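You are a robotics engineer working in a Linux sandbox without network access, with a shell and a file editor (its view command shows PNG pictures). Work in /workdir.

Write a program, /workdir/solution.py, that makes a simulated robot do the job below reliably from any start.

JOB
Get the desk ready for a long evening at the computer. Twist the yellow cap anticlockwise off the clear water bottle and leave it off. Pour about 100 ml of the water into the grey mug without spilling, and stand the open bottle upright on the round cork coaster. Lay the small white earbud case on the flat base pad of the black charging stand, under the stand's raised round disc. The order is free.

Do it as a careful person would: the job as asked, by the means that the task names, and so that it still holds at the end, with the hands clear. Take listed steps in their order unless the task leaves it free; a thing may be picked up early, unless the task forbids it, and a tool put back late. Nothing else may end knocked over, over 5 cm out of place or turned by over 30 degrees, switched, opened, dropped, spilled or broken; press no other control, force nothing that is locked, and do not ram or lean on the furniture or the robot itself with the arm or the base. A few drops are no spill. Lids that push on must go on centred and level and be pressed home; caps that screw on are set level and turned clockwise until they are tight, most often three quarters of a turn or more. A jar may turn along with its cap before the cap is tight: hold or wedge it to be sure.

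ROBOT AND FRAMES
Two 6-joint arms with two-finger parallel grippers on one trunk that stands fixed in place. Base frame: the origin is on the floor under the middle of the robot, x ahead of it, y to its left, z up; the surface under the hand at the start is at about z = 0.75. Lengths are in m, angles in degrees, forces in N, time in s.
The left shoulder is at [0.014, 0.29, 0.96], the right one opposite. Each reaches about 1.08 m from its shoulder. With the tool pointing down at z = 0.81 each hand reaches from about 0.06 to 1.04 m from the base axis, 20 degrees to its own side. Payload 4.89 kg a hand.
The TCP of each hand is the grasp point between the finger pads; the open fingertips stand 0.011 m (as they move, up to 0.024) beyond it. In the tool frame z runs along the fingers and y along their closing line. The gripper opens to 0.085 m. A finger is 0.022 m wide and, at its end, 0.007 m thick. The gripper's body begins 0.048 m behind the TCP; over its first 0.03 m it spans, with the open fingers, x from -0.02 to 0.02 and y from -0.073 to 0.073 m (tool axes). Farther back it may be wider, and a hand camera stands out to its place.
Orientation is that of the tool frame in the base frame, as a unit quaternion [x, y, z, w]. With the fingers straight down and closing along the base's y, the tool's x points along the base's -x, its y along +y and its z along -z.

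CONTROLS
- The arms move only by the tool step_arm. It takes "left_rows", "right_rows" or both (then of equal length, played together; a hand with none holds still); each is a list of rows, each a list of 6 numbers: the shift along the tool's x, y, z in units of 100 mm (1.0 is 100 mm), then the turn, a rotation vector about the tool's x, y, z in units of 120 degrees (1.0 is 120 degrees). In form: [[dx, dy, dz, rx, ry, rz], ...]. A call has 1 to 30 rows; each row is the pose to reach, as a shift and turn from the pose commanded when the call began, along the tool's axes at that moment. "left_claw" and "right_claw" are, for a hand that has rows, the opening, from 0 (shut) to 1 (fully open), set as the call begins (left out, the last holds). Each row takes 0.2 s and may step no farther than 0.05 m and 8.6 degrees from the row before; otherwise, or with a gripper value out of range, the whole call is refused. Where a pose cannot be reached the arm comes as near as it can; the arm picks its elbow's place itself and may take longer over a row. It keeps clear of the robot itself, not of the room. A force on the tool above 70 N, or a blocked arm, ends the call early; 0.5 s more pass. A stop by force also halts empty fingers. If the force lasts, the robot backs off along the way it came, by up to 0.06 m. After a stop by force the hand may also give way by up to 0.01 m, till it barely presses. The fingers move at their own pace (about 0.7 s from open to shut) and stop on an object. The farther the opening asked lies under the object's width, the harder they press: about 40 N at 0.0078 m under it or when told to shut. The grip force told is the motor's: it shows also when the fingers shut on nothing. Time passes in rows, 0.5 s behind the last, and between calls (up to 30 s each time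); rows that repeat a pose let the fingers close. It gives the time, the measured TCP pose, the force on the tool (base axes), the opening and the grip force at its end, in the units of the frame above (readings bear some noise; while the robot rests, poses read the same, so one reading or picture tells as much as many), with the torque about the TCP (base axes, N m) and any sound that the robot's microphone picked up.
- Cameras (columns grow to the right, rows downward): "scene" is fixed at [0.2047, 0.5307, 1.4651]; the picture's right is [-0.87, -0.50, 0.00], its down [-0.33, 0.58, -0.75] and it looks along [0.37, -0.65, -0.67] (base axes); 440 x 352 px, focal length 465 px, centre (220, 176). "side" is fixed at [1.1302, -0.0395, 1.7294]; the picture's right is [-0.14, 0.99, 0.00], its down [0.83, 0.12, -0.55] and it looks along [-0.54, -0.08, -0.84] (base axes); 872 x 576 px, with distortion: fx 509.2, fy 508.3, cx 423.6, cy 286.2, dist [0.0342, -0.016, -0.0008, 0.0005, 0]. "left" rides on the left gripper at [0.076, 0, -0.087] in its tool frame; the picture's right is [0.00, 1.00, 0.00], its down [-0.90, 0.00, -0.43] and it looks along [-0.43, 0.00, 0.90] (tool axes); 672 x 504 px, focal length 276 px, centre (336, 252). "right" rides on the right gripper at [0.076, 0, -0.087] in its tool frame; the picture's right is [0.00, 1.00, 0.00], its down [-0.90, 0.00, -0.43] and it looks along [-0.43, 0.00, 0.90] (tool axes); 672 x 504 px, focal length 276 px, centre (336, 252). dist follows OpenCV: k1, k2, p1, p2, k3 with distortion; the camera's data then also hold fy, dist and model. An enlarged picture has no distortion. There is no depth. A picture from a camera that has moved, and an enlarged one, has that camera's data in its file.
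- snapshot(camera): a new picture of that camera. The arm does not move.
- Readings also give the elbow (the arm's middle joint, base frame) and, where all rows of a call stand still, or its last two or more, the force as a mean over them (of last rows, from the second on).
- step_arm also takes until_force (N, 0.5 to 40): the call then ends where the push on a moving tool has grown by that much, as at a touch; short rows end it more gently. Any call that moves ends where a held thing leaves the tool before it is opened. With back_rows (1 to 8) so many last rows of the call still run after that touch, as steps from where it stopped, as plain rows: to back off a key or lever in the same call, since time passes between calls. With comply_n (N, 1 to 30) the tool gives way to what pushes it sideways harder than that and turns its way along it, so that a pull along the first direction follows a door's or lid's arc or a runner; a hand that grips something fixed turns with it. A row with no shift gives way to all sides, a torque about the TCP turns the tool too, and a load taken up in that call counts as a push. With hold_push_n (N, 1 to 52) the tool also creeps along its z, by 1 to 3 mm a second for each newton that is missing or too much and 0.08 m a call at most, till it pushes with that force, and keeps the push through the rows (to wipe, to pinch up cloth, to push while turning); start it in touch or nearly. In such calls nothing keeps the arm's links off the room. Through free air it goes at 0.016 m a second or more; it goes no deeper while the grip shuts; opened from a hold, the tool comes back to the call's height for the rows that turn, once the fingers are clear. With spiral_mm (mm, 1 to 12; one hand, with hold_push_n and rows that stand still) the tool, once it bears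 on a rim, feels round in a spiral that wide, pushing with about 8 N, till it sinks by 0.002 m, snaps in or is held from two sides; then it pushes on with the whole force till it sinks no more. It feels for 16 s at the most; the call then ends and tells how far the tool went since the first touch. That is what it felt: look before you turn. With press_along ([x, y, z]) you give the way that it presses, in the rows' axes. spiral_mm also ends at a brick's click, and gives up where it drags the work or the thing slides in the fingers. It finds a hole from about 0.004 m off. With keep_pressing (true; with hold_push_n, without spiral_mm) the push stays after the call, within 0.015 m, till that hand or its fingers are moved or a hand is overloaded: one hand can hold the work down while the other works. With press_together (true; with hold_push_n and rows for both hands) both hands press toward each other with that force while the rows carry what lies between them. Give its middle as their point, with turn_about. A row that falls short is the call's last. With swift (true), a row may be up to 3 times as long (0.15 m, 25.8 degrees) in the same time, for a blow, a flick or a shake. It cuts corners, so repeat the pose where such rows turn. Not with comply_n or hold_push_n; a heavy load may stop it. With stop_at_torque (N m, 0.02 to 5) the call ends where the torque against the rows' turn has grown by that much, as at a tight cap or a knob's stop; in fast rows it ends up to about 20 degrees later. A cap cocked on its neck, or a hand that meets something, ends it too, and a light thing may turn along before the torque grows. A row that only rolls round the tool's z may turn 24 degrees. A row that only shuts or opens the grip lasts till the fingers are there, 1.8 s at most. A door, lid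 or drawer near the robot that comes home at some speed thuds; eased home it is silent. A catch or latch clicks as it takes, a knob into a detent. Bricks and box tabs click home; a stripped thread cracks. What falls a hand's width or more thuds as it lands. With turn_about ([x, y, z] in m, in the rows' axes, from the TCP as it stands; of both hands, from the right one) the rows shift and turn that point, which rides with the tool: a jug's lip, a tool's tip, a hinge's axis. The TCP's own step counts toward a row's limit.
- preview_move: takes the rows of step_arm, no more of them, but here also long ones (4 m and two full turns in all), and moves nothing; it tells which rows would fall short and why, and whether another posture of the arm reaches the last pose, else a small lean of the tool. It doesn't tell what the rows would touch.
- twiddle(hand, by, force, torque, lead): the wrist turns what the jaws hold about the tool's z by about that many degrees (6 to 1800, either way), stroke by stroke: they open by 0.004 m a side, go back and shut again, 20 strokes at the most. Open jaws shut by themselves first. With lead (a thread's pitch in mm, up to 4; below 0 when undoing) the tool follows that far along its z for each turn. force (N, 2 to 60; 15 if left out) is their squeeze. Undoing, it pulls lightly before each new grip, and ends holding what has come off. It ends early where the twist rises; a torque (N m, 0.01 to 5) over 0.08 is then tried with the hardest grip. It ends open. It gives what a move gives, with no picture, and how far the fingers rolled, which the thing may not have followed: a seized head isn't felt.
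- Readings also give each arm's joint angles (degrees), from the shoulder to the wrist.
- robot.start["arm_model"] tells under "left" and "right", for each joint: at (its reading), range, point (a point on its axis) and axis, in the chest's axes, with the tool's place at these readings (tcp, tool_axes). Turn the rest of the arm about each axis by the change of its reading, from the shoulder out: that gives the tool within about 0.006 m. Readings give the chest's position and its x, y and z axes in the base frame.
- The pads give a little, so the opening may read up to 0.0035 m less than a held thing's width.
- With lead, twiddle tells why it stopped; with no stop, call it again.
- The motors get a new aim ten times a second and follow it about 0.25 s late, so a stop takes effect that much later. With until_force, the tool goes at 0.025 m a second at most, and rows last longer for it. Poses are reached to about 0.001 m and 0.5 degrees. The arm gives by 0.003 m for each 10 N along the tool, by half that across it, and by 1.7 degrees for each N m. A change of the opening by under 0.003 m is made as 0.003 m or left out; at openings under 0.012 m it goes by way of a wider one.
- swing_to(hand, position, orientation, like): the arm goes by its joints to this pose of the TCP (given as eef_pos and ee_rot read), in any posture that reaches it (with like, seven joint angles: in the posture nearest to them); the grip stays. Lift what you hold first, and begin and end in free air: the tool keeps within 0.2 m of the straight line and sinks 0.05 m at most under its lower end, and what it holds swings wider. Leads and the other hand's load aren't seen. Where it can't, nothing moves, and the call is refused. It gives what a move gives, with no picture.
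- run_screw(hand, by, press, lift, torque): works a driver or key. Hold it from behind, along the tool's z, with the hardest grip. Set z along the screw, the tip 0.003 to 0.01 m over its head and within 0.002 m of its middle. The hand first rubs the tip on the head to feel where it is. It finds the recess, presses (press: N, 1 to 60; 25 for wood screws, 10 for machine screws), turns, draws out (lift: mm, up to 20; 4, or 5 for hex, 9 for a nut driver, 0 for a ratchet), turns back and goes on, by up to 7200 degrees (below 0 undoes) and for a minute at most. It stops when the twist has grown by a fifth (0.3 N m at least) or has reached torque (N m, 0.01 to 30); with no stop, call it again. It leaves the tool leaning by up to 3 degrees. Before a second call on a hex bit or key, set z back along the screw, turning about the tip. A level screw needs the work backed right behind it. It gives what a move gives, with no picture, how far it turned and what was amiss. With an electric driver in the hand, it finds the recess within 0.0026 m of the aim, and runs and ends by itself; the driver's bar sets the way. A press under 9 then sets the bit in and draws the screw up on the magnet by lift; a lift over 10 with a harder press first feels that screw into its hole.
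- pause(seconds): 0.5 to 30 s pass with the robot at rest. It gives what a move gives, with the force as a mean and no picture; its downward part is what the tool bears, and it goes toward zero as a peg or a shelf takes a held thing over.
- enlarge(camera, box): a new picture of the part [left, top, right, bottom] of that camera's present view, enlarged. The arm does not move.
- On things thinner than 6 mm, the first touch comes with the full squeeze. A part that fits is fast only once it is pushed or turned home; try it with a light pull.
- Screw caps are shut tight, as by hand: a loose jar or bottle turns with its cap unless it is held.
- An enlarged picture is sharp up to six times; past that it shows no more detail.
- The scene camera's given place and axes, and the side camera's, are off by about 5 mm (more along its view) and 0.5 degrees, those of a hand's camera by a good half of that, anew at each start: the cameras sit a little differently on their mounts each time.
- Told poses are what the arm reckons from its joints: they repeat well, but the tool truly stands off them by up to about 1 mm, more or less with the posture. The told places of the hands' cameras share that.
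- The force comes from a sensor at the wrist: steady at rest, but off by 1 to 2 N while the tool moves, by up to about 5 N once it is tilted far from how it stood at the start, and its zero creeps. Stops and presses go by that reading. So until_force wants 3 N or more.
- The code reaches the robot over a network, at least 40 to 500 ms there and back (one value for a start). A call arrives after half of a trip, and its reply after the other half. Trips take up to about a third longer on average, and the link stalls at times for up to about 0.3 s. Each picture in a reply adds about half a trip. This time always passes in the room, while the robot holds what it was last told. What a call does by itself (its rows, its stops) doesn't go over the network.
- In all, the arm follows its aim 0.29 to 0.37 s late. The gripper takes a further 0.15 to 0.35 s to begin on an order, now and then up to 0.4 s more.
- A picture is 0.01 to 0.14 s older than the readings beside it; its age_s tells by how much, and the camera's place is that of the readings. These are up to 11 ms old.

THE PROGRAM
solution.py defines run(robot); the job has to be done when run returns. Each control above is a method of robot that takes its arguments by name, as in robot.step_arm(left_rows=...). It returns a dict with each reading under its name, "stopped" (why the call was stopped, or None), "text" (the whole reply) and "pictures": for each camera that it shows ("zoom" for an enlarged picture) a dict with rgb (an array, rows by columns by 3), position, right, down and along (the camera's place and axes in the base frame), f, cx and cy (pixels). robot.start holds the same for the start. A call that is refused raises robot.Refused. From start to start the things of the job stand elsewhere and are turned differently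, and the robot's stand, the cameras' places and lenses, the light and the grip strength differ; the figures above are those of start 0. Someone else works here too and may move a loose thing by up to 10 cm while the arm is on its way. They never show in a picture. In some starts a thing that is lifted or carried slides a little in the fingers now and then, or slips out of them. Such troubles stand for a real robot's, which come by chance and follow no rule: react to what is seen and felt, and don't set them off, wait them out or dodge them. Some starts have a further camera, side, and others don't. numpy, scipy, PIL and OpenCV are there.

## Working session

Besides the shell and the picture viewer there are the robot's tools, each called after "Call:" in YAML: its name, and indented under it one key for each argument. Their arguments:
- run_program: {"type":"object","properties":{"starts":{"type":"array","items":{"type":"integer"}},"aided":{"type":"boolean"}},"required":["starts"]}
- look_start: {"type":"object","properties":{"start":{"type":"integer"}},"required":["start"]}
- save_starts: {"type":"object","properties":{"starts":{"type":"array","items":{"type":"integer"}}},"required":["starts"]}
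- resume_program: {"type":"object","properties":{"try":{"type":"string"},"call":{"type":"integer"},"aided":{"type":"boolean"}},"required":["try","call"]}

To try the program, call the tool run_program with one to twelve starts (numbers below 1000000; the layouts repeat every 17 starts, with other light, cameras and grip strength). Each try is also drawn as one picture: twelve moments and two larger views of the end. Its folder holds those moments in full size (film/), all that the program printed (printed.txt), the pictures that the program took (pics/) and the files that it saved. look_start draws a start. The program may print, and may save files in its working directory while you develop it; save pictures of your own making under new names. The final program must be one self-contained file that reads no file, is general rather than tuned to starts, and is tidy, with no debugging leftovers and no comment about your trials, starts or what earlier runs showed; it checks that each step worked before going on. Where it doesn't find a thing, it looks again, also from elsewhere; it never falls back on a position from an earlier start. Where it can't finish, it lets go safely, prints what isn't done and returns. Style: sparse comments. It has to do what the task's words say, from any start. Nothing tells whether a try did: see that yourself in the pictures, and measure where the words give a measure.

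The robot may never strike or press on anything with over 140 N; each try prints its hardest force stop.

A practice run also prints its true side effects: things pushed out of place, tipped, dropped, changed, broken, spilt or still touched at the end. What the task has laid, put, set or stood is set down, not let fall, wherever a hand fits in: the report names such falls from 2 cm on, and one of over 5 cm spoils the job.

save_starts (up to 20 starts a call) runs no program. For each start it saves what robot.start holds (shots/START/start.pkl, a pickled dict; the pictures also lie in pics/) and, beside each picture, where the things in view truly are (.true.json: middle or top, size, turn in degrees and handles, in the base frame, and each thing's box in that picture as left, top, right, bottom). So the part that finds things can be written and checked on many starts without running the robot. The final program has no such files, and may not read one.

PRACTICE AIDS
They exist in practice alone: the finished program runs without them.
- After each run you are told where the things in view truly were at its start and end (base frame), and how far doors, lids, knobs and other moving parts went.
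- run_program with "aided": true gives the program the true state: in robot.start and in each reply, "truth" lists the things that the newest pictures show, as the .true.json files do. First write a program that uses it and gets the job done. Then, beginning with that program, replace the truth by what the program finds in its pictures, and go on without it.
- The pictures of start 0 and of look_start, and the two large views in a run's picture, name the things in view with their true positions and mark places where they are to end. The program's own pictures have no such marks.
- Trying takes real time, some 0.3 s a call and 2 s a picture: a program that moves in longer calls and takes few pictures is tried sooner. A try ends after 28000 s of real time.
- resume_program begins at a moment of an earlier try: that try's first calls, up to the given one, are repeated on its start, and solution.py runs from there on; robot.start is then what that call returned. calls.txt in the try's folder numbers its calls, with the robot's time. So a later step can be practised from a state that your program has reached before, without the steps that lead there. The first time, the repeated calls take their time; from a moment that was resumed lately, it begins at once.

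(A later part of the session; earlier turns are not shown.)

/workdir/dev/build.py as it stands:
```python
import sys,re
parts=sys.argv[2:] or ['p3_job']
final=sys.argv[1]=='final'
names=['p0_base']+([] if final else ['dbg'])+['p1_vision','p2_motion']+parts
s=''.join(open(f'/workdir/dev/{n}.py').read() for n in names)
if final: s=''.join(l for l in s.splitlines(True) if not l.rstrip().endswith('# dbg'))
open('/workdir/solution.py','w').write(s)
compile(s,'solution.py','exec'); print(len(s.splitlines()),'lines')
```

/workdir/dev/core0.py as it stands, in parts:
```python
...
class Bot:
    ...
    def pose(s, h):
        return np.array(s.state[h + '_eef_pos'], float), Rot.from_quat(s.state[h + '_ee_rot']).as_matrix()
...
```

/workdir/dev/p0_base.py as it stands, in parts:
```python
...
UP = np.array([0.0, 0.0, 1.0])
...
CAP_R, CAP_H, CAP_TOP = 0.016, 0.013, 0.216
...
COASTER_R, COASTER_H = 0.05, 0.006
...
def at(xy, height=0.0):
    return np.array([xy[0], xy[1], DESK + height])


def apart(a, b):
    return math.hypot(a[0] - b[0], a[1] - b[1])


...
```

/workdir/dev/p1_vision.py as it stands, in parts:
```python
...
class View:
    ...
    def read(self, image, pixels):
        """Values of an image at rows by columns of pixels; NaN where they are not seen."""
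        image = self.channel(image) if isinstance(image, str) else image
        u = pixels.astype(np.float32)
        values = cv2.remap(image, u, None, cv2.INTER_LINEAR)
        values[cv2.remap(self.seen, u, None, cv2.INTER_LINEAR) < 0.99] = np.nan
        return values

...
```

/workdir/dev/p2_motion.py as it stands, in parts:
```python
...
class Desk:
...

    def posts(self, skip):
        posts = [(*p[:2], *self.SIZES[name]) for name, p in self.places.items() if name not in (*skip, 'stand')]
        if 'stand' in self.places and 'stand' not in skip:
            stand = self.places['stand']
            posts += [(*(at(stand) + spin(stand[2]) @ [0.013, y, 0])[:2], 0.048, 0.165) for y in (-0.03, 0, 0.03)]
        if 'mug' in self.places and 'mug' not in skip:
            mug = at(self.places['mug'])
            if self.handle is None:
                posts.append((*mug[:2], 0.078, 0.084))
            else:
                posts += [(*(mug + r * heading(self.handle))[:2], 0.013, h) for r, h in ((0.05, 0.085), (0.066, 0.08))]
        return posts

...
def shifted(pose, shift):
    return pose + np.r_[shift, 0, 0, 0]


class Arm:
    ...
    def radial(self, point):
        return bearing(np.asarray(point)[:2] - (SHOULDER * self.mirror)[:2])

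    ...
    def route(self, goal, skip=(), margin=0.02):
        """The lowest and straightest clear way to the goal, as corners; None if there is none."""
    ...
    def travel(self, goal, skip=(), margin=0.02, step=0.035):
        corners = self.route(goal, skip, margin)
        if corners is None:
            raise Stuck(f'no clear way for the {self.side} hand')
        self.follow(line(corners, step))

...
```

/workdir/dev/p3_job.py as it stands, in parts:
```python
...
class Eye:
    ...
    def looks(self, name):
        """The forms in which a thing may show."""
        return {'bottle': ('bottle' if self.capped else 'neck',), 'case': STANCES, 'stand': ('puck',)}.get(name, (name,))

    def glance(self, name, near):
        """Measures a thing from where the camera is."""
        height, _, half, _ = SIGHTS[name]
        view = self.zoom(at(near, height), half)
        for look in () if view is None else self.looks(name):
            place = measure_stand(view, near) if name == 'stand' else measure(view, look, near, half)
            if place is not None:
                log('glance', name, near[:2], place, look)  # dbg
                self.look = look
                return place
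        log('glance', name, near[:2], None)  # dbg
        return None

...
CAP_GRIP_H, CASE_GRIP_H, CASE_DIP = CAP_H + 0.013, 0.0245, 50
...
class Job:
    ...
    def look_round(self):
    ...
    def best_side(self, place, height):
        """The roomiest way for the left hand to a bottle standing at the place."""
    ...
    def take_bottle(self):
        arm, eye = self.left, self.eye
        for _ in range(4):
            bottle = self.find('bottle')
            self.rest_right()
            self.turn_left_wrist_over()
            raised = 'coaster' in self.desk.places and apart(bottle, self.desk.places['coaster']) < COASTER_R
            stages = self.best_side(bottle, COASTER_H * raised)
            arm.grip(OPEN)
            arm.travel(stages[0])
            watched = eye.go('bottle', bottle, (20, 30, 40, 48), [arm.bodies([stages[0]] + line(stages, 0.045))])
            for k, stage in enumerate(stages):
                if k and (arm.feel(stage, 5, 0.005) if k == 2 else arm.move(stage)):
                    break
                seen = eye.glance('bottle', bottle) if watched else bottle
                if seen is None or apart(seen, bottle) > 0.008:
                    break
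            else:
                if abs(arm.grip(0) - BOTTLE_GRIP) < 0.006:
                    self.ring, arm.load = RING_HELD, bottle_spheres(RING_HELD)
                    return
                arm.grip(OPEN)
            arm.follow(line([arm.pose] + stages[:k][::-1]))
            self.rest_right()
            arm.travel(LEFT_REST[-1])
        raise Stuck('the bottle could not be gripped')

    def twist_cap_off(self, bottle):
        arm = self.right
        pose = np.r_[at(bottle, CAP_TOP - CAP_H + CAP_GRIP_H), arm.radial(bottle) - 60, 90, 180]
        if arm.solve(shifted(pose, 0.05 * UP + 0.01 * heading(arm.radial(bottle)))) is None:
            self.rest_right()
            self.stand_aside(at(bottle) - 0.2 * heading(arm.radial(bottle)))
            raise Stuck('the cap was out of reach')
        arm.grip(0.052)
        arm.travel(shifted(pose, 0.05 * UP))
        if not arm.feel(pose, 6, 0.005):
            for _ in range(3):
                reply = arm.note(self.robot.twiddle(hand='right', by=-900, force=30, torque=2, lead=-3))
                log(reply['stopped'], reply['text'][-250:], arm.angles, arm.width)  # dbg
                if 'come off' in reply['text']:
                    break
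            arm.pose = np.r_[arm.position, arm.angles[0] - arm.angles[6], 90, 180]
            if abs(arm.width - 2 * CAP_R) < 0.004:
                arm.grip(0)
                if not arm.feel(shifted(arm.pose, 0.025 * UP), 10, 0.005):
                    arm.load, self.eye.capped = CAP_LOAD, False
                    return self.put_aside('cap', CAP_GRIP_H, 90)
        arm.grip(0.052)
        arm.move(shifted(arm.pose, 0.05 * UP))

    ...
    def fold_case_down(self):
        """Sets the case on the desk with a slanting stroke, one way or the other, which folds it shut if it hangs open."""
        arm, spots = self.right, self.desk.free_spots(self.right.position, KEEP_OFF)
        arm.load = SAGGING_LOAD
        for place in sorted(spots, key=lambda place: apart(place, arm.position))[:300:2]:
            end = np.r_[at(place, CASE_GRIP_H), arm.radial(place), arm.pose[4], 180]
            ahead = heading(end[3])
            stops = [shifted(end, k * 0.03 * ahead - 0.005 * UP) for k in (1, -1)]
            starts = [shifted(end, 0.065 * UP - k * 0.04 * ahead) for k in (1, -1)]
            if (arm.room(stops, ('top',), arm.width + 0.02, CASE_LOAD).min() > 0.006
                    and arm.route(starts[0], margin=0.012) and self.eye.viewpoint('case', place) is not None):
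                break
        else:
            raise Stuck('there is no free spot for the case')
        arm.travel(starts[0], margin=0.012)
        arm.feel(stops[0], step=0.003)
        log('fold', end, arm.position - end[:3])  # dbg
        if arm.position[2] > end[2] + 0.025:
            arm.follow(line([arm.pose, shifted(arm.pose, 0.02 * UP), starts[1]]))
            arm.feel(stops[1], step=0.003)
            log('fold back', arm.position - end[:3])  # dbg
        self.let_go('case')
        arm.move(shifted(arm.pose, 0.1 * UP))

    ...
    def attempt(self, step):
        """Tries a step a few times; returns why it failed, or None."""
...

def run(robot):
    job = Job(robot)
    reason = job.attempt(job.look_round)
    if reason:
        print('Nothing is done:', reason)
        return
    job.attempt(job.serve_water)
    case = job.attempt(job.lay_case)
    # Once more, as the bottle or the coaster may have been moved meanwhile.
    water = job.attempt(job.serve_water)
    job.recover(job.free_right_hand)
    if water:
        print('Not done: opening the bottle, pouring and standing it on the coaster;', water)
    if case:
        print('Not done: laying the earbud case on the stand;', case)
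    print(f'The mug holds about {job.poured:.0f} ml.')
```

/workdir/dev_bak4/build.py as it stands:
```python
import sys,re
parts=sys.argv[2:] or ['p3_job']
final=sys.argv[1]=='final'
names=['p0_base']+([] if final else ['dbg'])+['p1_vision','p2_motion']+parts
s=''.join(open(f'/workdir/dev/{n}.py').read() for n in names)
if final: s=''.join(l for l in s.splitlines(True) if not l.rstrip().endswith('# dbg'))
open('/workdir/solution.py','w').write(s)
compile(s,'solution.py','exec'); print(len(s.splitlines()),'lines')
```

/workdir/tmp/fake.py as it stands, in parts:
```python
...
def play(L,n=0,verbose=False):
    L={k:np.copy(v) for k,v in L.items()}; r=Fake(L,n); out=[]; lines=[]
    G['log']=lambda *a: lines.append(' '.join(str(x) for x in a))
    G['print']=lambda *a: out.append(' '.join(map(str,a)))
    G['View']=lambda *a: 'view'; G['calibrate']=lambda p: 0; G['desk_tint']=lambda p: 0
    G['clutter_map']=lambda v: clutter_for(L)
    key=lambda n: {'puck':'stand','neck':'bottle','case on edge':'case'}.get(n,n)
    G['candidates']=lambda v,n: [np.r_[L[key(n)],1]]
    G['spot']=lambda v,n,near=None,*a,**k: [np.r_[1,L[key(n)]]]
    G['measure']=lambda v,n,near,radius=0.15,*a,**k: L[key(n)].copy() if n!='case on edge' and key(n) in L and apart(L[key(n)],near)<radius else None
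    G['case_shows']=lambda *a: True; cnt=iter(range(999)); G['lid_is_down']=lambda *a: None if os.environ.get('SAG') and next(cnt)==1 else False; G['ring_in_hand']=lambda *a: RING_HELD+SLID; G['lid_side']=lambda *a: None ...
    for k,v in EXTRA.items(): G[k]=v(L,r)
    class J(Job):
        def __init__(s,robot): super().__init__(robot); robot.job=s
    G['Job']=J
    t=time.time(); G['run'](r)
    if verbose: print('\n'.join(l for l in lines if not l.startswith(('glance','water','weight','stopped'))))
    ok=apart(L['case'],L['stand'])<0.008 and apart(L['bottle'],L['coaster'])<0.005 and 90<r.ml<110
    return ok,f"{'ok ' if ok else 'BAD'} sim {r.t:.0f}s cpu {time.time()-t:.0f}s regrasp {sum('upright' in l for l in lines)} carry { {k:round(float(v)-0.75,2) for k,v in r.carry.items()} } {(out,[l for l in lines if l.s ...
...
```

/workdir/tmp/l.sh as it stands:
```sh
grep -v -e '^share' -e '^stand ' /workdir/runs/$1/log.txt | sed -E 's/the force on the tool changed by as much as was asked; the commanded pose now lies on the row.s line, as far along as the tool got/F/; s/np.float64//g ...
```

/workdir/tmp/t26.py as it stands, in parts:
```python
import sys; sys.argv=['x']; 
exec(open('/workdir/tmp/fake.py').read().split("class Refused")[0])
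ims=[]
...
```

```bash
cd /workdir && python3 - <<'E'
p='dev/p3_job.py'; s=open(p).read()
s=s.replace("arm.route(starts[0], margin=0.012)","arm.route(starts[0], margin=0.002)").replace("arm.travel(starts[0], margin=0.012)","arm.travel(starts[0], margin=0.002)")
open(p,'w').write(s)
E
python3 dev/build.py dev; cd tmp; SAG=1 python3 fake.py all 1 | cut -c1-110; cat k.sh
```

```text
1529 lines
1 ok  sim 294s cpu 3s regrasp 1 carry {'cap': 0.25, 'bottle': 0.14, 'case': 0.12} (['The mug holds about 97 ml
3 ok  sim 292s cpu 3s regrasp 1 carry {'cap': 0.25, 'bottle': 0.14, 'case': 0.12} (['The mug holds about 97 ml
5 ok  sim 288s cpu 4s regrasp 1 carry {'cap': 0.25, 'bottle': 0.18, 'case': 0.12} (['The mug holds about 97 ml
7 ok  sim 268s cpu 3s regrasp 0 carry {'cap': 0.25, 'bottle': 0.17, 'case': 0.12} (['The mug holds about 97 ml
9 ok  sim 255s cpu 2s regrasp 0 carry {'cap': 0.25, 'bottle': 0.18, 'case': 0.12} (['The mug holds about 97 ml
11 ok  sim 302s cpu 4s regrasp 1 carry {'cap': 0.25, 'bottle': 0.14, 'case': 0.12} (['The mug holds about 97 m
13 ok  sim 304s cpu 3s regrasp 1 carry {'cap': 0.25, 'bottle': 0.14, 'case': 0.1} (['The mug holds about 97 ml
15 ok  sim 260s cpu 4s regrasp 0 carry {'cap': 0.25, 'bottle': 0.18, 'case': 0.12} (['The mug holds about 97 m
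bash /workdir/tmp/l.sh $1 150 | grep -v -e '^right_elbow' -e '^chest' -e '^fingers' -e '^strokes' -e '^it has' -e 'row [234] : F' | awk '/^label/{printf "L%s/%.2f ",$2,$3; next} /^glance mug/{printf "m "; next} /^water/{printf "W%.1f:%.0f ",$2,$3; next} /^glance/{printf "g:%s%s ",$2,($NF=="None"?"(None)":""); next} /^stopped.*: F/{printf "F "; next} {print}'
```

Call:
run_program:
  starts: [79,80,83,84,85,66]

```text
start 79: the program ran to its end; ended at 315 s after 154 calls; force stops 0; side effects: none; picture: runs/020_start79/film.png
truly, at the start (base frame, m): water bottle middle [0.535, -0.03, 0.856], turned 30.0 degrees; mug middle [0.48, -0.313, 0.797], turned 85.0 degrees; coaster top [0.493, 0.411, 0.756], turned -133.0 degrees; earbud case middle [0.717, -0.188, 0.758], turned -53.0 degrees; charging stand base pad top [0.947, 0.026, 0.767], turned -79.0 degrees; lid middle [0.535, -0.03, 0.96], turned 30.0 degrees; earbud case lid middle [0.717, -0.188, 0.771], turned to -0.0 degrees (shut 0.0, open 105.0); red usb stick middle [0.715, -0.276, 0.754], turned 45.0 degrees; second alt key middle [0.801, -0.288, 0.776], slid to -0.0 (shut 0.0, open 0.004); function key middle [0.8, -0.312, 0.776], slid to -0.0 (shut 0.0, open 0.004); menu key middle [0.799, -0.336, 0.776], slid to -0.0 (shut 0.0, open 0.004); second control key middle [0.798, -0.359, 0.776], slid to -0.0 (shut 0.0, open 0.004); space bar middle [0.804, -0.217, 0.776], slid to -0.0 (shut 0.0, open 0.004); paint brush middle [0.717, -0.415, 0.758], turned -99.0 degrees; full-stop key middle [0.82, -0.291, 0.776], slid to -0.0 (shut 0.0, open 0.004); slash key middle [0.819, -0.31, 0.776], slid to -0.0 (shut 0.0, open 0.004)
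truly, at the end (base frame, m): water bottle middle [0.494, 0.413, 0.862], turned 102.0 degrees; mug middle [0.48, -0.313, 0.797], turned 85.0 degrees; coaster top [0.493, 0.411, 0.756], turned -133.0 degrees; earbud case middle [0.948, 0.028, 0.775], turned -78.0 degrees; charging stand base pad top [0.947, 0.026, 0.767], turned -79.0 degrees; computer plug middle [0.823, 0.659, 1.36], turned -11.0 degrees
truly, parts that move: earbud case lid turns from 0 (shut) to 105 (open) degrees: -0 at the start, -0 to -0 on the way, 0 at the end; second alt key slides from 0 (shut) to 4 (open) mm: -0 at the start, -0 to -0 on the way, -0 at the end; function key slides from 0 (shut) to 4 (open) mm: -0 at the start, -0 to -0 on the way, -0 at the end; menu key slides from 0 (shut) to 4 (open) mm: -0 at the start, -0 to -0 on the way, -0 at the end; second control key slides from 0 (shut) to 4 (open) mm: -0 at the start, -0 to -0 on the way, -0 at the end; space bar slides from 0 (shut) to 4 (open) mm: -0 at the start, -0 to -0 on the way, -0 at the end; full-stop key slides from 0 (shut) to 4 (open) mm: -0 at the start, -0 to -0 on the way, -0 at the end; slash key slides from 0 (shut) to 4 (open) mm: -0 at the start, -0 to -0 on the way, -0 at the end
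The mug holds about 107 ml.

start 80: the program ran to its end; ended at 287 s after 135 calls; force stops 0; side effects: none; picture: runs/020_start80/film.png
truly, at the start (base frame, m): water bottle middle [0.576, 0.076, 0.856], turned -8.0 degrees; mug middle [0.683, -0.239, 0.797], turned -3.0 degrees; coaster top [0.573, 0.302, 0.756], turned -73.0 degrees; earbud case middle [0.645, -0.034, 0.758], turned -177.0 degrees; charging stand base pad top [0.997, -0.024, 0.767], turned -79.0 degrees; lid middle [0.576, 0.076, 0.96], turned -8.0 degrees; coaster middle [0.573, 0.302, 0.753], turned -73.0 degrees; yellow pencil middle [0.792, 0.448, 0.828], turned -86.0 degrees; blue pencil middle [0.779, 0.448, 0.819], turned -86.0 degrees; blue phone middle [0.772, 0.155, 0.754], turned 11.0 degrees; desk lamp middle [0.696, 0.542, 0.955], turned 85.0 degrees; pen pot middle [0.778, 0.435, 0.799], turned -90.0 degrees
truly, at the end (base frame, m): water bottle middle [0.577, 0.302, 0.862], turned 10.0 degrees; mug middle [0.683, -0.239, 0.797], turned -3.0 degrees; coaster top [0.573, 0.302, 0.756], turned -73.0 degrees; earbud case middle [0.999, -0.024, 0.775], turned 101.0 degrees; charging stand base pad top [0.997, -0.024, 0.767], turned -79.0 degrees
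truly, parts that move: alt key slides from 0 (shut) to 4 (open) mm: -0 at the start, -0 to -0 on the way, -0 at the end; space bar slides from 0 (shut) to 4 (open) mm: -0 at the start, -0 to -0 on the way, -0 at the end; system key slides from 0 (shut) to 4 (open) mm: -0 at the start, -0 to -0 on the way, -0 at the end; letter c key slides from 0 (shut) to 4 (open) mm: -0 at the start, -0 to -0 on the way, -0 at the end; letter x key slides from 0 (shut) to 4 (open) mm: -0 at the start, -0 to -0 on the way, -0 at the end; letter v key slides from 0 (shut) to 4 (open) mm: -0 at the start, -0 to -0 on the way, -0 at the end; control key slides from 0 (shut) to 4 (open) mm: -0 at the start, -0 to -0 on the way, -0 at the end; letter z key slides from 0 (shut) to 4 (open) mm: -0 at the start, -0 to -0 on the way, -0 at the end
The mug holds about 104 ml.

start 83: the program ran to its end; ended at 290 s after 148 calls; force stops 0; side effects: none; picture: runs/020_start83/film.png
truly, at the start (base frame, m): water bottle middle [0.576, -0.026, 0.856], turned 153.0 degrees; mug middle [0.522, -0.152, 0.797], turned 92.0 degrees; coaster top [0.642, 0.304, 0.756], turned 161.0 degrees; earbud case middle [0.65, -0.443, 0.758], turned -90.0 degrees; charging stand base pad top [0.997, -0.074, 0.767], turned -79.0 degrees; lid middle [0.576, -0.026, 0.96], turned 153.0 degrees; earbud case lid middle [0.65, -0.443, 0.771], turned to -0.0 degrees (shut 0.0, open 105.0); red usb stick middle [0.765, -0.376, 0.754], turned 45.0 degrees; paint brush middle [0.767, -0.515, 0.758], turned -99.0 degrees
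truly, at the end (base frame, m): water bottle middle [0.645, 0.304, 0.862], turned -165.0 degrees; mug middle [0.522, -0.152, 0.797], turned 92.0 degrees; coaster top [0.642, 0.304, 0.756], turned 161.0 degrees; earbud case middle [0.999, -0.074, 0.775], turned -78.0 degrees; charging stand base pad top [0.997, -0.074, 0.767], turned -79.0 degrees
truly, parts that move: earbud case lid turns from 0 (shut) to 105 (open) degrees: -0 at the start, -0 to -0 on the way, 0 at the end; system key slides from 0 (shut) to 4 (open) mm: -0 at the start, -0 to -0 on the way, -0 at the end; alt key slides from 0 (shut) to 4 (open) mm: -0 at the start, -0 to -0 on the way, -0 at the end; control key slides from 0 (shut) to 4 (open) mm: -0 at the start, -0 to -0 on the way, -0 at the end; letter z key slides from 0 (shut) to 4 (open) mm: -0 at the start, -0 to -0 on the way, -0 at the end; shift key slides from 0 (shut) to 4 (open) mm: -0 at the start, -0 to -0 on the way, -0 at the end; letter x key slides from 0 (shut) to 4 (open) mm: -0 at the start, -0 to -0 on the way, -0 at the end; long watch strap turns from -20 (shut) to 75 (open) degrees: 0.8 at the start, 0.8 to 0.8 on the way, 0.8 at the end
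The mug holds about 95 ml.

start 84: the program ran to its end; ended at 354 s after 154 calls; force stops 0; side effects: none; picture: runs/020_start84/film.png
truly, at the start (base frame, m): water bottle middle [0.618, -0.068, 0.856], turned -165.0 degrees; mug middle [0.577, -0.279, 0.797], turned 87.0 degrees; coaster top [0.543, 0.131, 0.756], turned -131.0 degrees; earbud case middle [0.85, -0.123, 0.758], turned 40.0 degrees; charging stand base pad top [0.997, -0.074, 0.767], turned -79.0 degrees; lid middle [0.618, -0.068, 0.96], turned -165.0 degrees; red usb stick middle [0.765, -0.376, 0.754], turned 45.0 degrees; pen middle [0.733, -0.15, 0.755], turned -88.0 degrees; space bar middle [0.854, -0.317, 0.776], slid to -0.0 (shut 0.0, open 0.004); alt key middle [0.857, -0.245, 0.776], slid to -0.0 (shut 0.0, open 0.004); system key middle [0.858, -0.222, 0.776], slid to -0.0 (shut 0.0, open 0.004); second alt key middle [0.851, -0.388, 0.776], slid to -0.0 (shut 0.0, open 0.004); letter v key middle [0.874, -0.296, 0.776], slid to -0.0 (shut 0.0, open 0.004); letter b key middle [0.873, -0.315, 0.776], slid to -0.0 (shut 0.0, open 0.004); letter c key middle [0.874, -0.277, 0.776], slid to -0.0 (shut 0.0, open 0.004); letter n key middle [0.872, -0.334, 0.776], slid to -0.0 (shut 0.0, open 0.004)
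truly, at the end (base frame, m): water bottle middle [0.543, 0.129, 0.862], turned -155.0 degrees; mug middle [0.577, -0.279, 0.797], turned 87.0 degrees; coaster top [0.543, 0.131, 0.756], turned -131.0 degrees; earbud case middle [0.999, -0.075, 0.775], turned 101.0 degrees; charging stand base pad top [0.997, -0.074, 0.767], turned -79.0 degrees
truly, parts that move: space bar slides from 0 (shut) to 4 (open) mm: -0 at the start, -0 to -0 on the way, -0 at the end; alt key slides from 0 (shut) to 4 (open) mm: -0 at the start, -0 to -0 on the way, -0 at the end; system key slides from 0 (shut) to 4 (open) mm: -0 at the start, -0 to -0 on the way, -0 at the end; second alt key slides from 0 (shut) to 4 (open) mm: -0 at the start, -0 to -0 on the way, -0 at the end; letter v key slides from 0 (shut) to 4 (open) mm: -0 at the start, -0 to -0 on the way, -0 at the end; letter b key slides from 0 (shut) to 4 (open) mm: -0 at the start, -0 to -0 on the way, -0 at the end; letter c key slides from 0 (shut) to 4 (open) mm: -0 at the start, -0 to -0 on the way, -0 at the end; letter n key slides from 0 (shut) to 4 (open) mm: -0 at the start, -0 to -0 on the way, -0 at the end
The mug holds about 98 ml.

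start 85: the program ran to its end; ended at 270 s after 133 calls; force stops 0; side effects: none; picture: runs/020_start85/film.png
truly, at the start (base frame, m): water bottle middle [0.492, -0.046, 0.856], turned -132.0 degrees; mug middle [0.587, -0.364, 0.797], turned 90.0 degrees; coaster top [0.504, 0.116, 0.756], turned 124.0 degrees; earbud case middle [0.627, -0.252, 0.758], turned -160.0 degrees; charging stand base pad top [0.947, -0.074, 0.767], turned -79.0 degrees; lid middle [0.492, -0.046, 0.96], turned -132.0 degrees; earbud case lid middle [0.627, -0.252, 0.771], turned to -0.0 degrees (shut 0.0, open 105.0); coaster middle [0.504, 0.116, 0.753], turned 124.0 degrees; red usb stick middle [0.715, -0.376, 0.754], turned 45.0 degrees; space bar middle [0.804, -0.317, 0.776], slid to -0.0 (shut 0.0, open 0.004); second alt key middle [0.801, -0.388, 0.776], slid to -0.0 (shut 0.0, open 0.004); alt key middle [0.807, -0.245, 0.776], slid to -0.0 (shut 0.0, open 0.004); pen middle [0.683, -0.15, 0.755], turned -88.0 degrees; letter b key middle [0.823, -0.315, 0.776], slid to -0.0 (shut 0.0, open 0.004); letter n key middle [0.822, -0.334, 0.776], slid to -0.0 (shut 0.0, open 0.004); letter v key middle [0.824, -0.296, 0.776], slid to -0.0 (shut 0.0, open 0.004)
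truly, at the end (base frame, m): water bottle middle [0.503, 0.115, 0.862], turned -128.0 degrees; mug middle [0.587, -0.364, 0.797], turned 90.0 degrees; coaster top [0.504, 0.116, 0.756], turned 124.0 degrees; earbud case middle [0.947, -0.075, 0.775], turned -79.0 degrees; charging stand base pad top [0.947, -0.074, 0.767], turned -79.0 degrees
truly, parts that move: earbud case lid turns from 0 (shut) to 105 (open) degrees: -0 at the start, -0 to -0 on the way, -0 at the end; space bar slides from 0 (shut) to 4 (open) mm: -0 at the start, -0 to -0 on the way, -0 at the end; second alt key slides from 0 (shut) to 4 (open) mm: -0 at the start, -0 to -0 on the way, -0 at the end; alt key slides from 0 (shut) to 4 (open) mm: -0 at the start, -0 to -0 on the way, -0 at the end; letter b key slides from 0 (shut) to 4 (open) mm: -0 at the start, -0 to -0 on the way, -0 at the end; letter n key slides from 0 (shut) to 4 (open) mm: -0 at the start, -0 to -0 on the way, -0 at the end; letter v key slides from 0 (shut) to 4 (open) mm: -0 at the start, -0 to -0 on the way, -0 at the end; function key slides from 0 (shut) to 4 (open) mm: -0 at the start, -0 to -0 on the way, -0 at the end
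The mug holds about 100 ml.

start 66: the program ran to its end; ended at 299 s after 147 calls; force stops 0; side effects: none; picture: runs/020_start66/film.png
truly, at the start (base frame, m): water bottle middle [0.576, -0.026, 0.856], turned 153.0 degrees; mug middle [0.522, -0.152, 0.797], turned 92.0 degrees; coaster top [0.642, 0.304, 0.756], turned 161.0 degrees; earbud case middle [0.65, -0.443, 0.758], turned -90.0 degrees; charging stand base pad top [0.997, -0.074, 0.767], turned -79.0 degrees; lid middle [0.576, -0.026, 0.96], turned 153.0 degrees; earbud case lid middle [0.65, -0.443, 0.771], turned to -0.0 degrees (shut 0.0, open 105.0); red usb stick middle [0.765, -0.376, 0.754], turned 45.0 degrees; space bar middle [0.854, -0.317, 0.776], slid to -0.0 (shut 0.0, open 0.004); second alt key middle [0.851, -0.388, 0.776], slid to -0.0 (shut 0.0, open 0.004); function key middle [0.85, -0.412, 0.776], slid to -0.0 (shut 0.0, open 0.004); letter m key middle [0.871, -0.353, 0.776], slid to -0.0 (shut 0.0, open 0.004); letter n key middle [0.872, -0.334, 0.776], slid to -0.0 (shut 0.0, open 0.004); menu key middle [0.849, -0.436, 0.776], slid to -0.0 (shut 0.0, open 0.004); comma key middle [0.87, -0.372, 0.776], slid to -0.0 (shut 0.0, open 0.004); letter b key middle [0.873, -0.315, 0.776], slid to -0.0 (shut 0.0, open 0.004)
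truly, at the end (base frame, m): water bottle middle [0.642, 0.301, 0.862], turned -165.0 degrees; mug middle [0.522, -0.152, 0.797], turned 92.0 degrees; coaster top [0.642, 0.304, 0.756], turned 161.0 degrees; earbud case middle [0.999, -0.076, 0.775], turned -79.0 degrees; charging stand base pad top [0.997, -0.074, 0.767], turned -79.0 degrees
truly, parts that move: earbud case lid turns from 0 (shut) to 105 (open) degrees: -0 at the start, -0 to -0 on the way, -0 at the end; space bar slides from 0 (shut) to 4 (open) mm: -0 at the start, -0 to -0 on the way, -0 at the end; second alt key slides from 0 (shut) to 4 (open) mm: -0 at the start, -0 to -0 on the way, -0 at the end; function key slides from 0 (shut) to 4 (open) mm: -0 at the start, -0 to -0 on the way, -0 at the end; letter m key slides from 0 (shut) to 4 (open) mm: -0 at the start, -0 to -0 on the way, -0 at the end; letter n key slides from 0 (shut) to 4 (open) mm: -0 at the start, -0 to -0 on the way, -0 at the end; menu key slides from 0 (shut) to 4 (open) mm: -0 at the start, -0 to -0 on the way, -0 at the end; comma key slides from 0 (shut) to 4 (open) mm: -0 at the start, -0 to -0 on the way, -0 at the end
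The mug holds about 94 ml.
```

```bash
cd /workdir && cat > tmp/k.sh <<'E'
bash /workdir/tmp/l.sh $1 170 | grep -v -e '^right_elbow' -e '^chest' -e '^fingers' -e '^strokes' -e '^it has' -e 'row [234] : F' -e '^mount' -e '^survey' -e '^side' -e '^cap top' -e '^stand ' | sed 's/[][]/ /g' | awk '/^ring/{printf "R%.0f,%.0f/%.1f ",$2*1000-110.5,$4*1000,$5; next} /^glance mug/{next} /^water/{printf "W%.1f:%.0f ",$2,$3; next} /^glance/{if($NF=="None")printf "g:%s(None) ",$2; next} /^stopped.*: F/{printf "F "; next} /^stopped: it has come/{printf "off "; next} /^pour plan/{printf "plan "; next} /^seam/{printf "seam %.4f/%.2f ",$2,$3; next} /grasp/{printf "%s %s ",$1,$3; next} {printf "%s | ",$0}' | tr -s ' '; echo
E
for s in 79 80 83 84 85 66; do echo "== $s"; bash tmp/k.sh 020_start$s; done
```

```text
== 79
off F put cap 0.0007 0.0005 0.0003 0.6 -0.7 1. 0.0312 | plan W0.3:1 W66.0:0 R-2,1/0.6 W74.9:0 R-4,1/0.7 W78.9:0 R-4,1/0.7 W81.4:0 R-4,1/0.7 W83.8:0 R-4,1/0.7 W86.0:39 R-4,1/0.6 W88.0:74 R-4,1/0.7 W88.9:112 W0.2:107 F stood 0.0004 -0.0003 0.003 1.8 -1.3 -0.4 | bottle on coaster 0.4959 0.4193 0. 0.4914 0.4105 0. | on pad None 0.9487 0.0281 11.3336 | slanted 0.0005 upright 0.0198 case held 0.0581 | F put case 0.0004 -0.0006 0.0006 -0.1 0. 0.5 0.0581 | slanted 0.0196 case held 0.0581 | seam 0.0155/0.50 seam 0.0150/0.78 F put case -0.0001 -0.0001 0.0006 2.8 1.6 0.8 0.0581 | on pad 0.9487 0.0313 0.78 0.9488 0.0279 11.4344 | bottle on coaster 0.4935 0.42 0. 0.4915 0.4104 0. | 
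== 80
off F put cap -0.0005 -0.0001 0.0002 0.3 0. 0.6 0.0314 | plan W0.1:1 W66.0:0 R-0,0/0.6 W75.1:0 R-2,0/0.7 W78.9:0 R-4,0/0.7 W81.7:16 R-4,0/0.6 W83.9:44 R-2,-1/0.6 W85.3:82 R-2,0/0.6 W86.1:101 W0.1:104 F stood 0.0004 0.0002 0.0063 -2.8 1.5 -0.6 | bottle on coaster 0.579 0.3055 0. 0.5735 0.3007 0. | on pad None 1. -0.0244 11.2034 | slanted 0.0193 case held 0.0579 | seam 0.0155/0.42 seam 0.0150/0.80 F put case -0.0002 0.0004 0.0007 0.1 0.1 1.8 0.0579 | on pad 1.0015 -0.0237 0.78 0.9998 -0.0247 11.27 | bottle on coaster 0.5815 0.3069 0. 0.5734 0.3009 0. | 
== 83
off F put cap 0.0005 -0.0001 -0.0002 -0.6 -0.1 0.5 0.0312 | plan W0.2:6 W65.8:6 R-4,-3/0.7 W75.1:6 R-6,-3/0.8 slid 0.1038 0. -0.0034 0.0066 0.0263 0.0403 0.0578 0.0564 0.0411 0.0285 0.0174 0.0183 0.0264 0.0183 0.0175 0.0181 0.0194 0.0198 | W78.9:8 R-6,-4/0.8 W81.6:53 R-6,-3/0.8 W83.2:81 R-6,-4/0.8 W83.6:96 W0.4:95 F stood 0.0007 -0.0001 0.0153 0.4 -10.8 -1.1 | bottle on coaster 0.6476 0.3069 0. 0.6404 0.3029 0. | on pad None 0.9986 -0.0743 11.1323 | slanted -0.002 upright -0.002 case held 0.058 | F put case 0.0002 0.0001 0.0002 -0.3 -0.3 0.2 0.058 | slanted 0.02 case held 0.058 | seam 0.0155/0.49 seam 0.0153/0.72 F put case -0.0007 -0.0001 -0.0001 0.2 0.6 1.4 0.058 | on pad 0.9998 -0.0734 0.78 0.9987 -0.0743 10.979 | bottle on coaster 0.6478 0.3067 0. 0.6405 0.3029 0. | 
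== 84
off stopped right stopped in row 30 : the held thing left the tool; the commanded pose is now the measured one 0.7609 -0.2804 0.8461 11.3099 90. 180. 0.76 -0.28 0.8446 | trouble the right hand stopped: stopped in row 30 : the held thing left the tool; the commanded pose is now the measured one | plan W0.2:8 W65.8:5 R-8,-5/0.6 slid 0.103 0. -0.005 0.0074 0.0261 0.0229 0.023 0.0268 0.0198 0.017 0.0216 0.0262 0.0249 0.0183 0.0175 0.0181 0.0194 0.0198 | W75.0:4 R-10,-5/0.7 W78.6:4 R-10,-5/0.7 W81.8:5 R-10,-5/0.7 W84.1:26 R-10,-5/0.7 W85.9:60 R-10,-5/0.6 W87.5:93 R-10,-5/0.6 W87.5:107 W0.2:98 F stood 0.0003 0. 0.0137 1.5 -0.9 3.1 | bottle on coaster 0.5437 0.1282 0. 0.5428 0.1276 0. | on pad None 0.9992 -0.0754 11.1814 | slanted -0.0159 upright 0.0124 case held 0.0581 | F put case -0. -0.0003 0.0008 -0.2 0.3 1. 0.0581 | slanted 0.0196 case held 0.0581 | seam 0.0158/0.41 seam 0.0153/0.81 F put case 0.0002 0.0002 0.0005 -0.8 -0.7 0.8 0.0581 | on pad 1.0006 -0.0764 0.78 0.9991 -0.0755 11.258 | bottle on coaster 0.5439 0.1283 0. 0.5426 0.1281 0. | 
== 85
off F put cap -0.0002 -0. -0.0002 0. 0.3 0.4 0.0317 | plan W0.4:0 W65.9:0 R-2,1/0.6 W74.8:0 R-4,1/0.6 W78.6:0 R-4,1/0.8 W81.4:0 R-2,1/0.7 W84.1:44 R-4,1/0.6 W85.7:81 R-4,1/0.6 W86.2:97 W0.2:100 F stood -0.0002 0.0001 0.0005 1.5 0.5 0.1 | bottle on coaster 0.504 0.1134 0. 0.503 0.1121 0. | on pad None 0.9484 -0.0764 11.3083 | slanted 0.0191 case held 0.058 | seam 0.0158/0.49 seam 0.0153/0.82 F put case 0.0003 0.0002 0.001 -0.4 1. 0.3 0.058 | on pad 0.9474 -0.0771 0.78 0.9479 -0.0765 11.2488 | bottle on coaster 0.504 0.1131 0. 0.503 0.1126 0. | 
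== 66
off F put cap 0.0001 -0. 0.0114 0.2 0.2 1. 0.0 | stopped right stopped in row 2 : the held thing left the tool; the commanded pose is now the measured one 0.66 -0.26 0.7875 14.9314 90. 180. 0.6601 -0.26 0.7879 14. | trouble the right hand stopped: stopped in row 2 : the held thing left the tool; the commanded pose is now the measured one | plan W0.1:5 W66.0:6 R0,-1/0.6 W74.9:6 R-4,-1/0.8 W78.8:6 R-4,-1/0.8 W81.6:7 R-4,-1/0.8 W83.9:21 R-4,-1/0.7 W86.2:66 R-4,-1/0.7 W87.3:94 W0.2:94 F stood 0.0003 -0.0001 0.0033 -0.4 -0.4 1.7 | bottle on coaster 0.6447 0.3035 0. 0.6403 0.3016 0. | on pad None 0.9979 -0.0753 11.1702 | slanted 0.02 case not there | g:case(None) slanted 0.0058 case held 0.058 | seam 0.0158/0.49 seam 0.0148/0.79 F put case 0.0005 0.0001 0.0031 1. 0.7 1. 0.058 | on pad 0.9993 -0.0758 0.78 0.9981 -0.0753 11.0891 | bottle on coaster 0.6444 0.3036 0. 0.6401 0.3013 0. | 
```

```bash
cd /workdir && python3 - <<'E'
def sub(s,a,b):
    assert s.count(a)==1,(s.count(a),a)
    return s.replace(a,b)
p='dev/p3_job.py'; s=open(p).read()
s=sub(s,"""        for look in () if view is None else self.looks(name):
""","""        if view is not None and name == 'bottle':
            view.eye = view.eye - self.desk.ground(near) * UP
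        for look in () if view is None else self.looks(name):
""")
s=sub(s,"""            raised = 'coaster' in self.desk.places and apart(bottle, self.desk.places['coaster']) < COASTER_R
            stages = self.best_side(bottle, COASTER_H * raised)
""","""            stages = self.best_side(bottle, self.desk.ground(bottle))
""")
s=sub(s,"pose = np.r_[at(bottle, CAP_TOP - CAP_H + CAP_GRIP_H), arm.radial(bottle) - 60, 90, 180]","height = self.desk.ground(bottle) + CAP_TOP - CAP_H + CAP_GRIP_H\n        pose = np.r_[at(bottle, height), arm.radial(bottle) - 60, 90, 180]")
open(p,'w').write(s)
p='dev/p2_motion.py'; s=open(p).read()
s=sub(s,"    def posts(self, skip):","""    def ground(self, place):
        return COASTER_H * ('coaster' in self.places and apart(place, self.places['coaster']) < COASTER_R)

    def posts(self, skip):""")
open(p,'w').write(s)
s=open('tmp/fake.py').read()
s=s.replace("G['View']=lambda *a: 'view';","G['View']=lambda *a: type('V',(),{'eye':np.zeros(3)})();")
open('tmp/fake.py','w').write(s)
open('dev/e11.py','w').write('''

def run(robot):
    job = Job(robot)
    job.look_round()
    orig, state = job.pick_case, [0]

    def pick(pose, opening):
        if pose[4] == CASE_DIP and state[0] == 0:
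            state[0] = 1
            return orig(shifted(pose, 0.016 * UP), opening)
        return orig(pose, opening)
    job.pick_case = pick
    print(job.attempt(job.lay_case))
''')
E
python3 dev/build.py dev; (cd tmp; python3 fake.py 3 | tail -1); python3 dev/build.py dev p3_job e11
```

```text
1534 lines
ok  sim 250s cpu 3s regrasp 1 carry {'cap': 0.25, 'bottle': 0.14, 'case': 0.08} 
1548 lines
```

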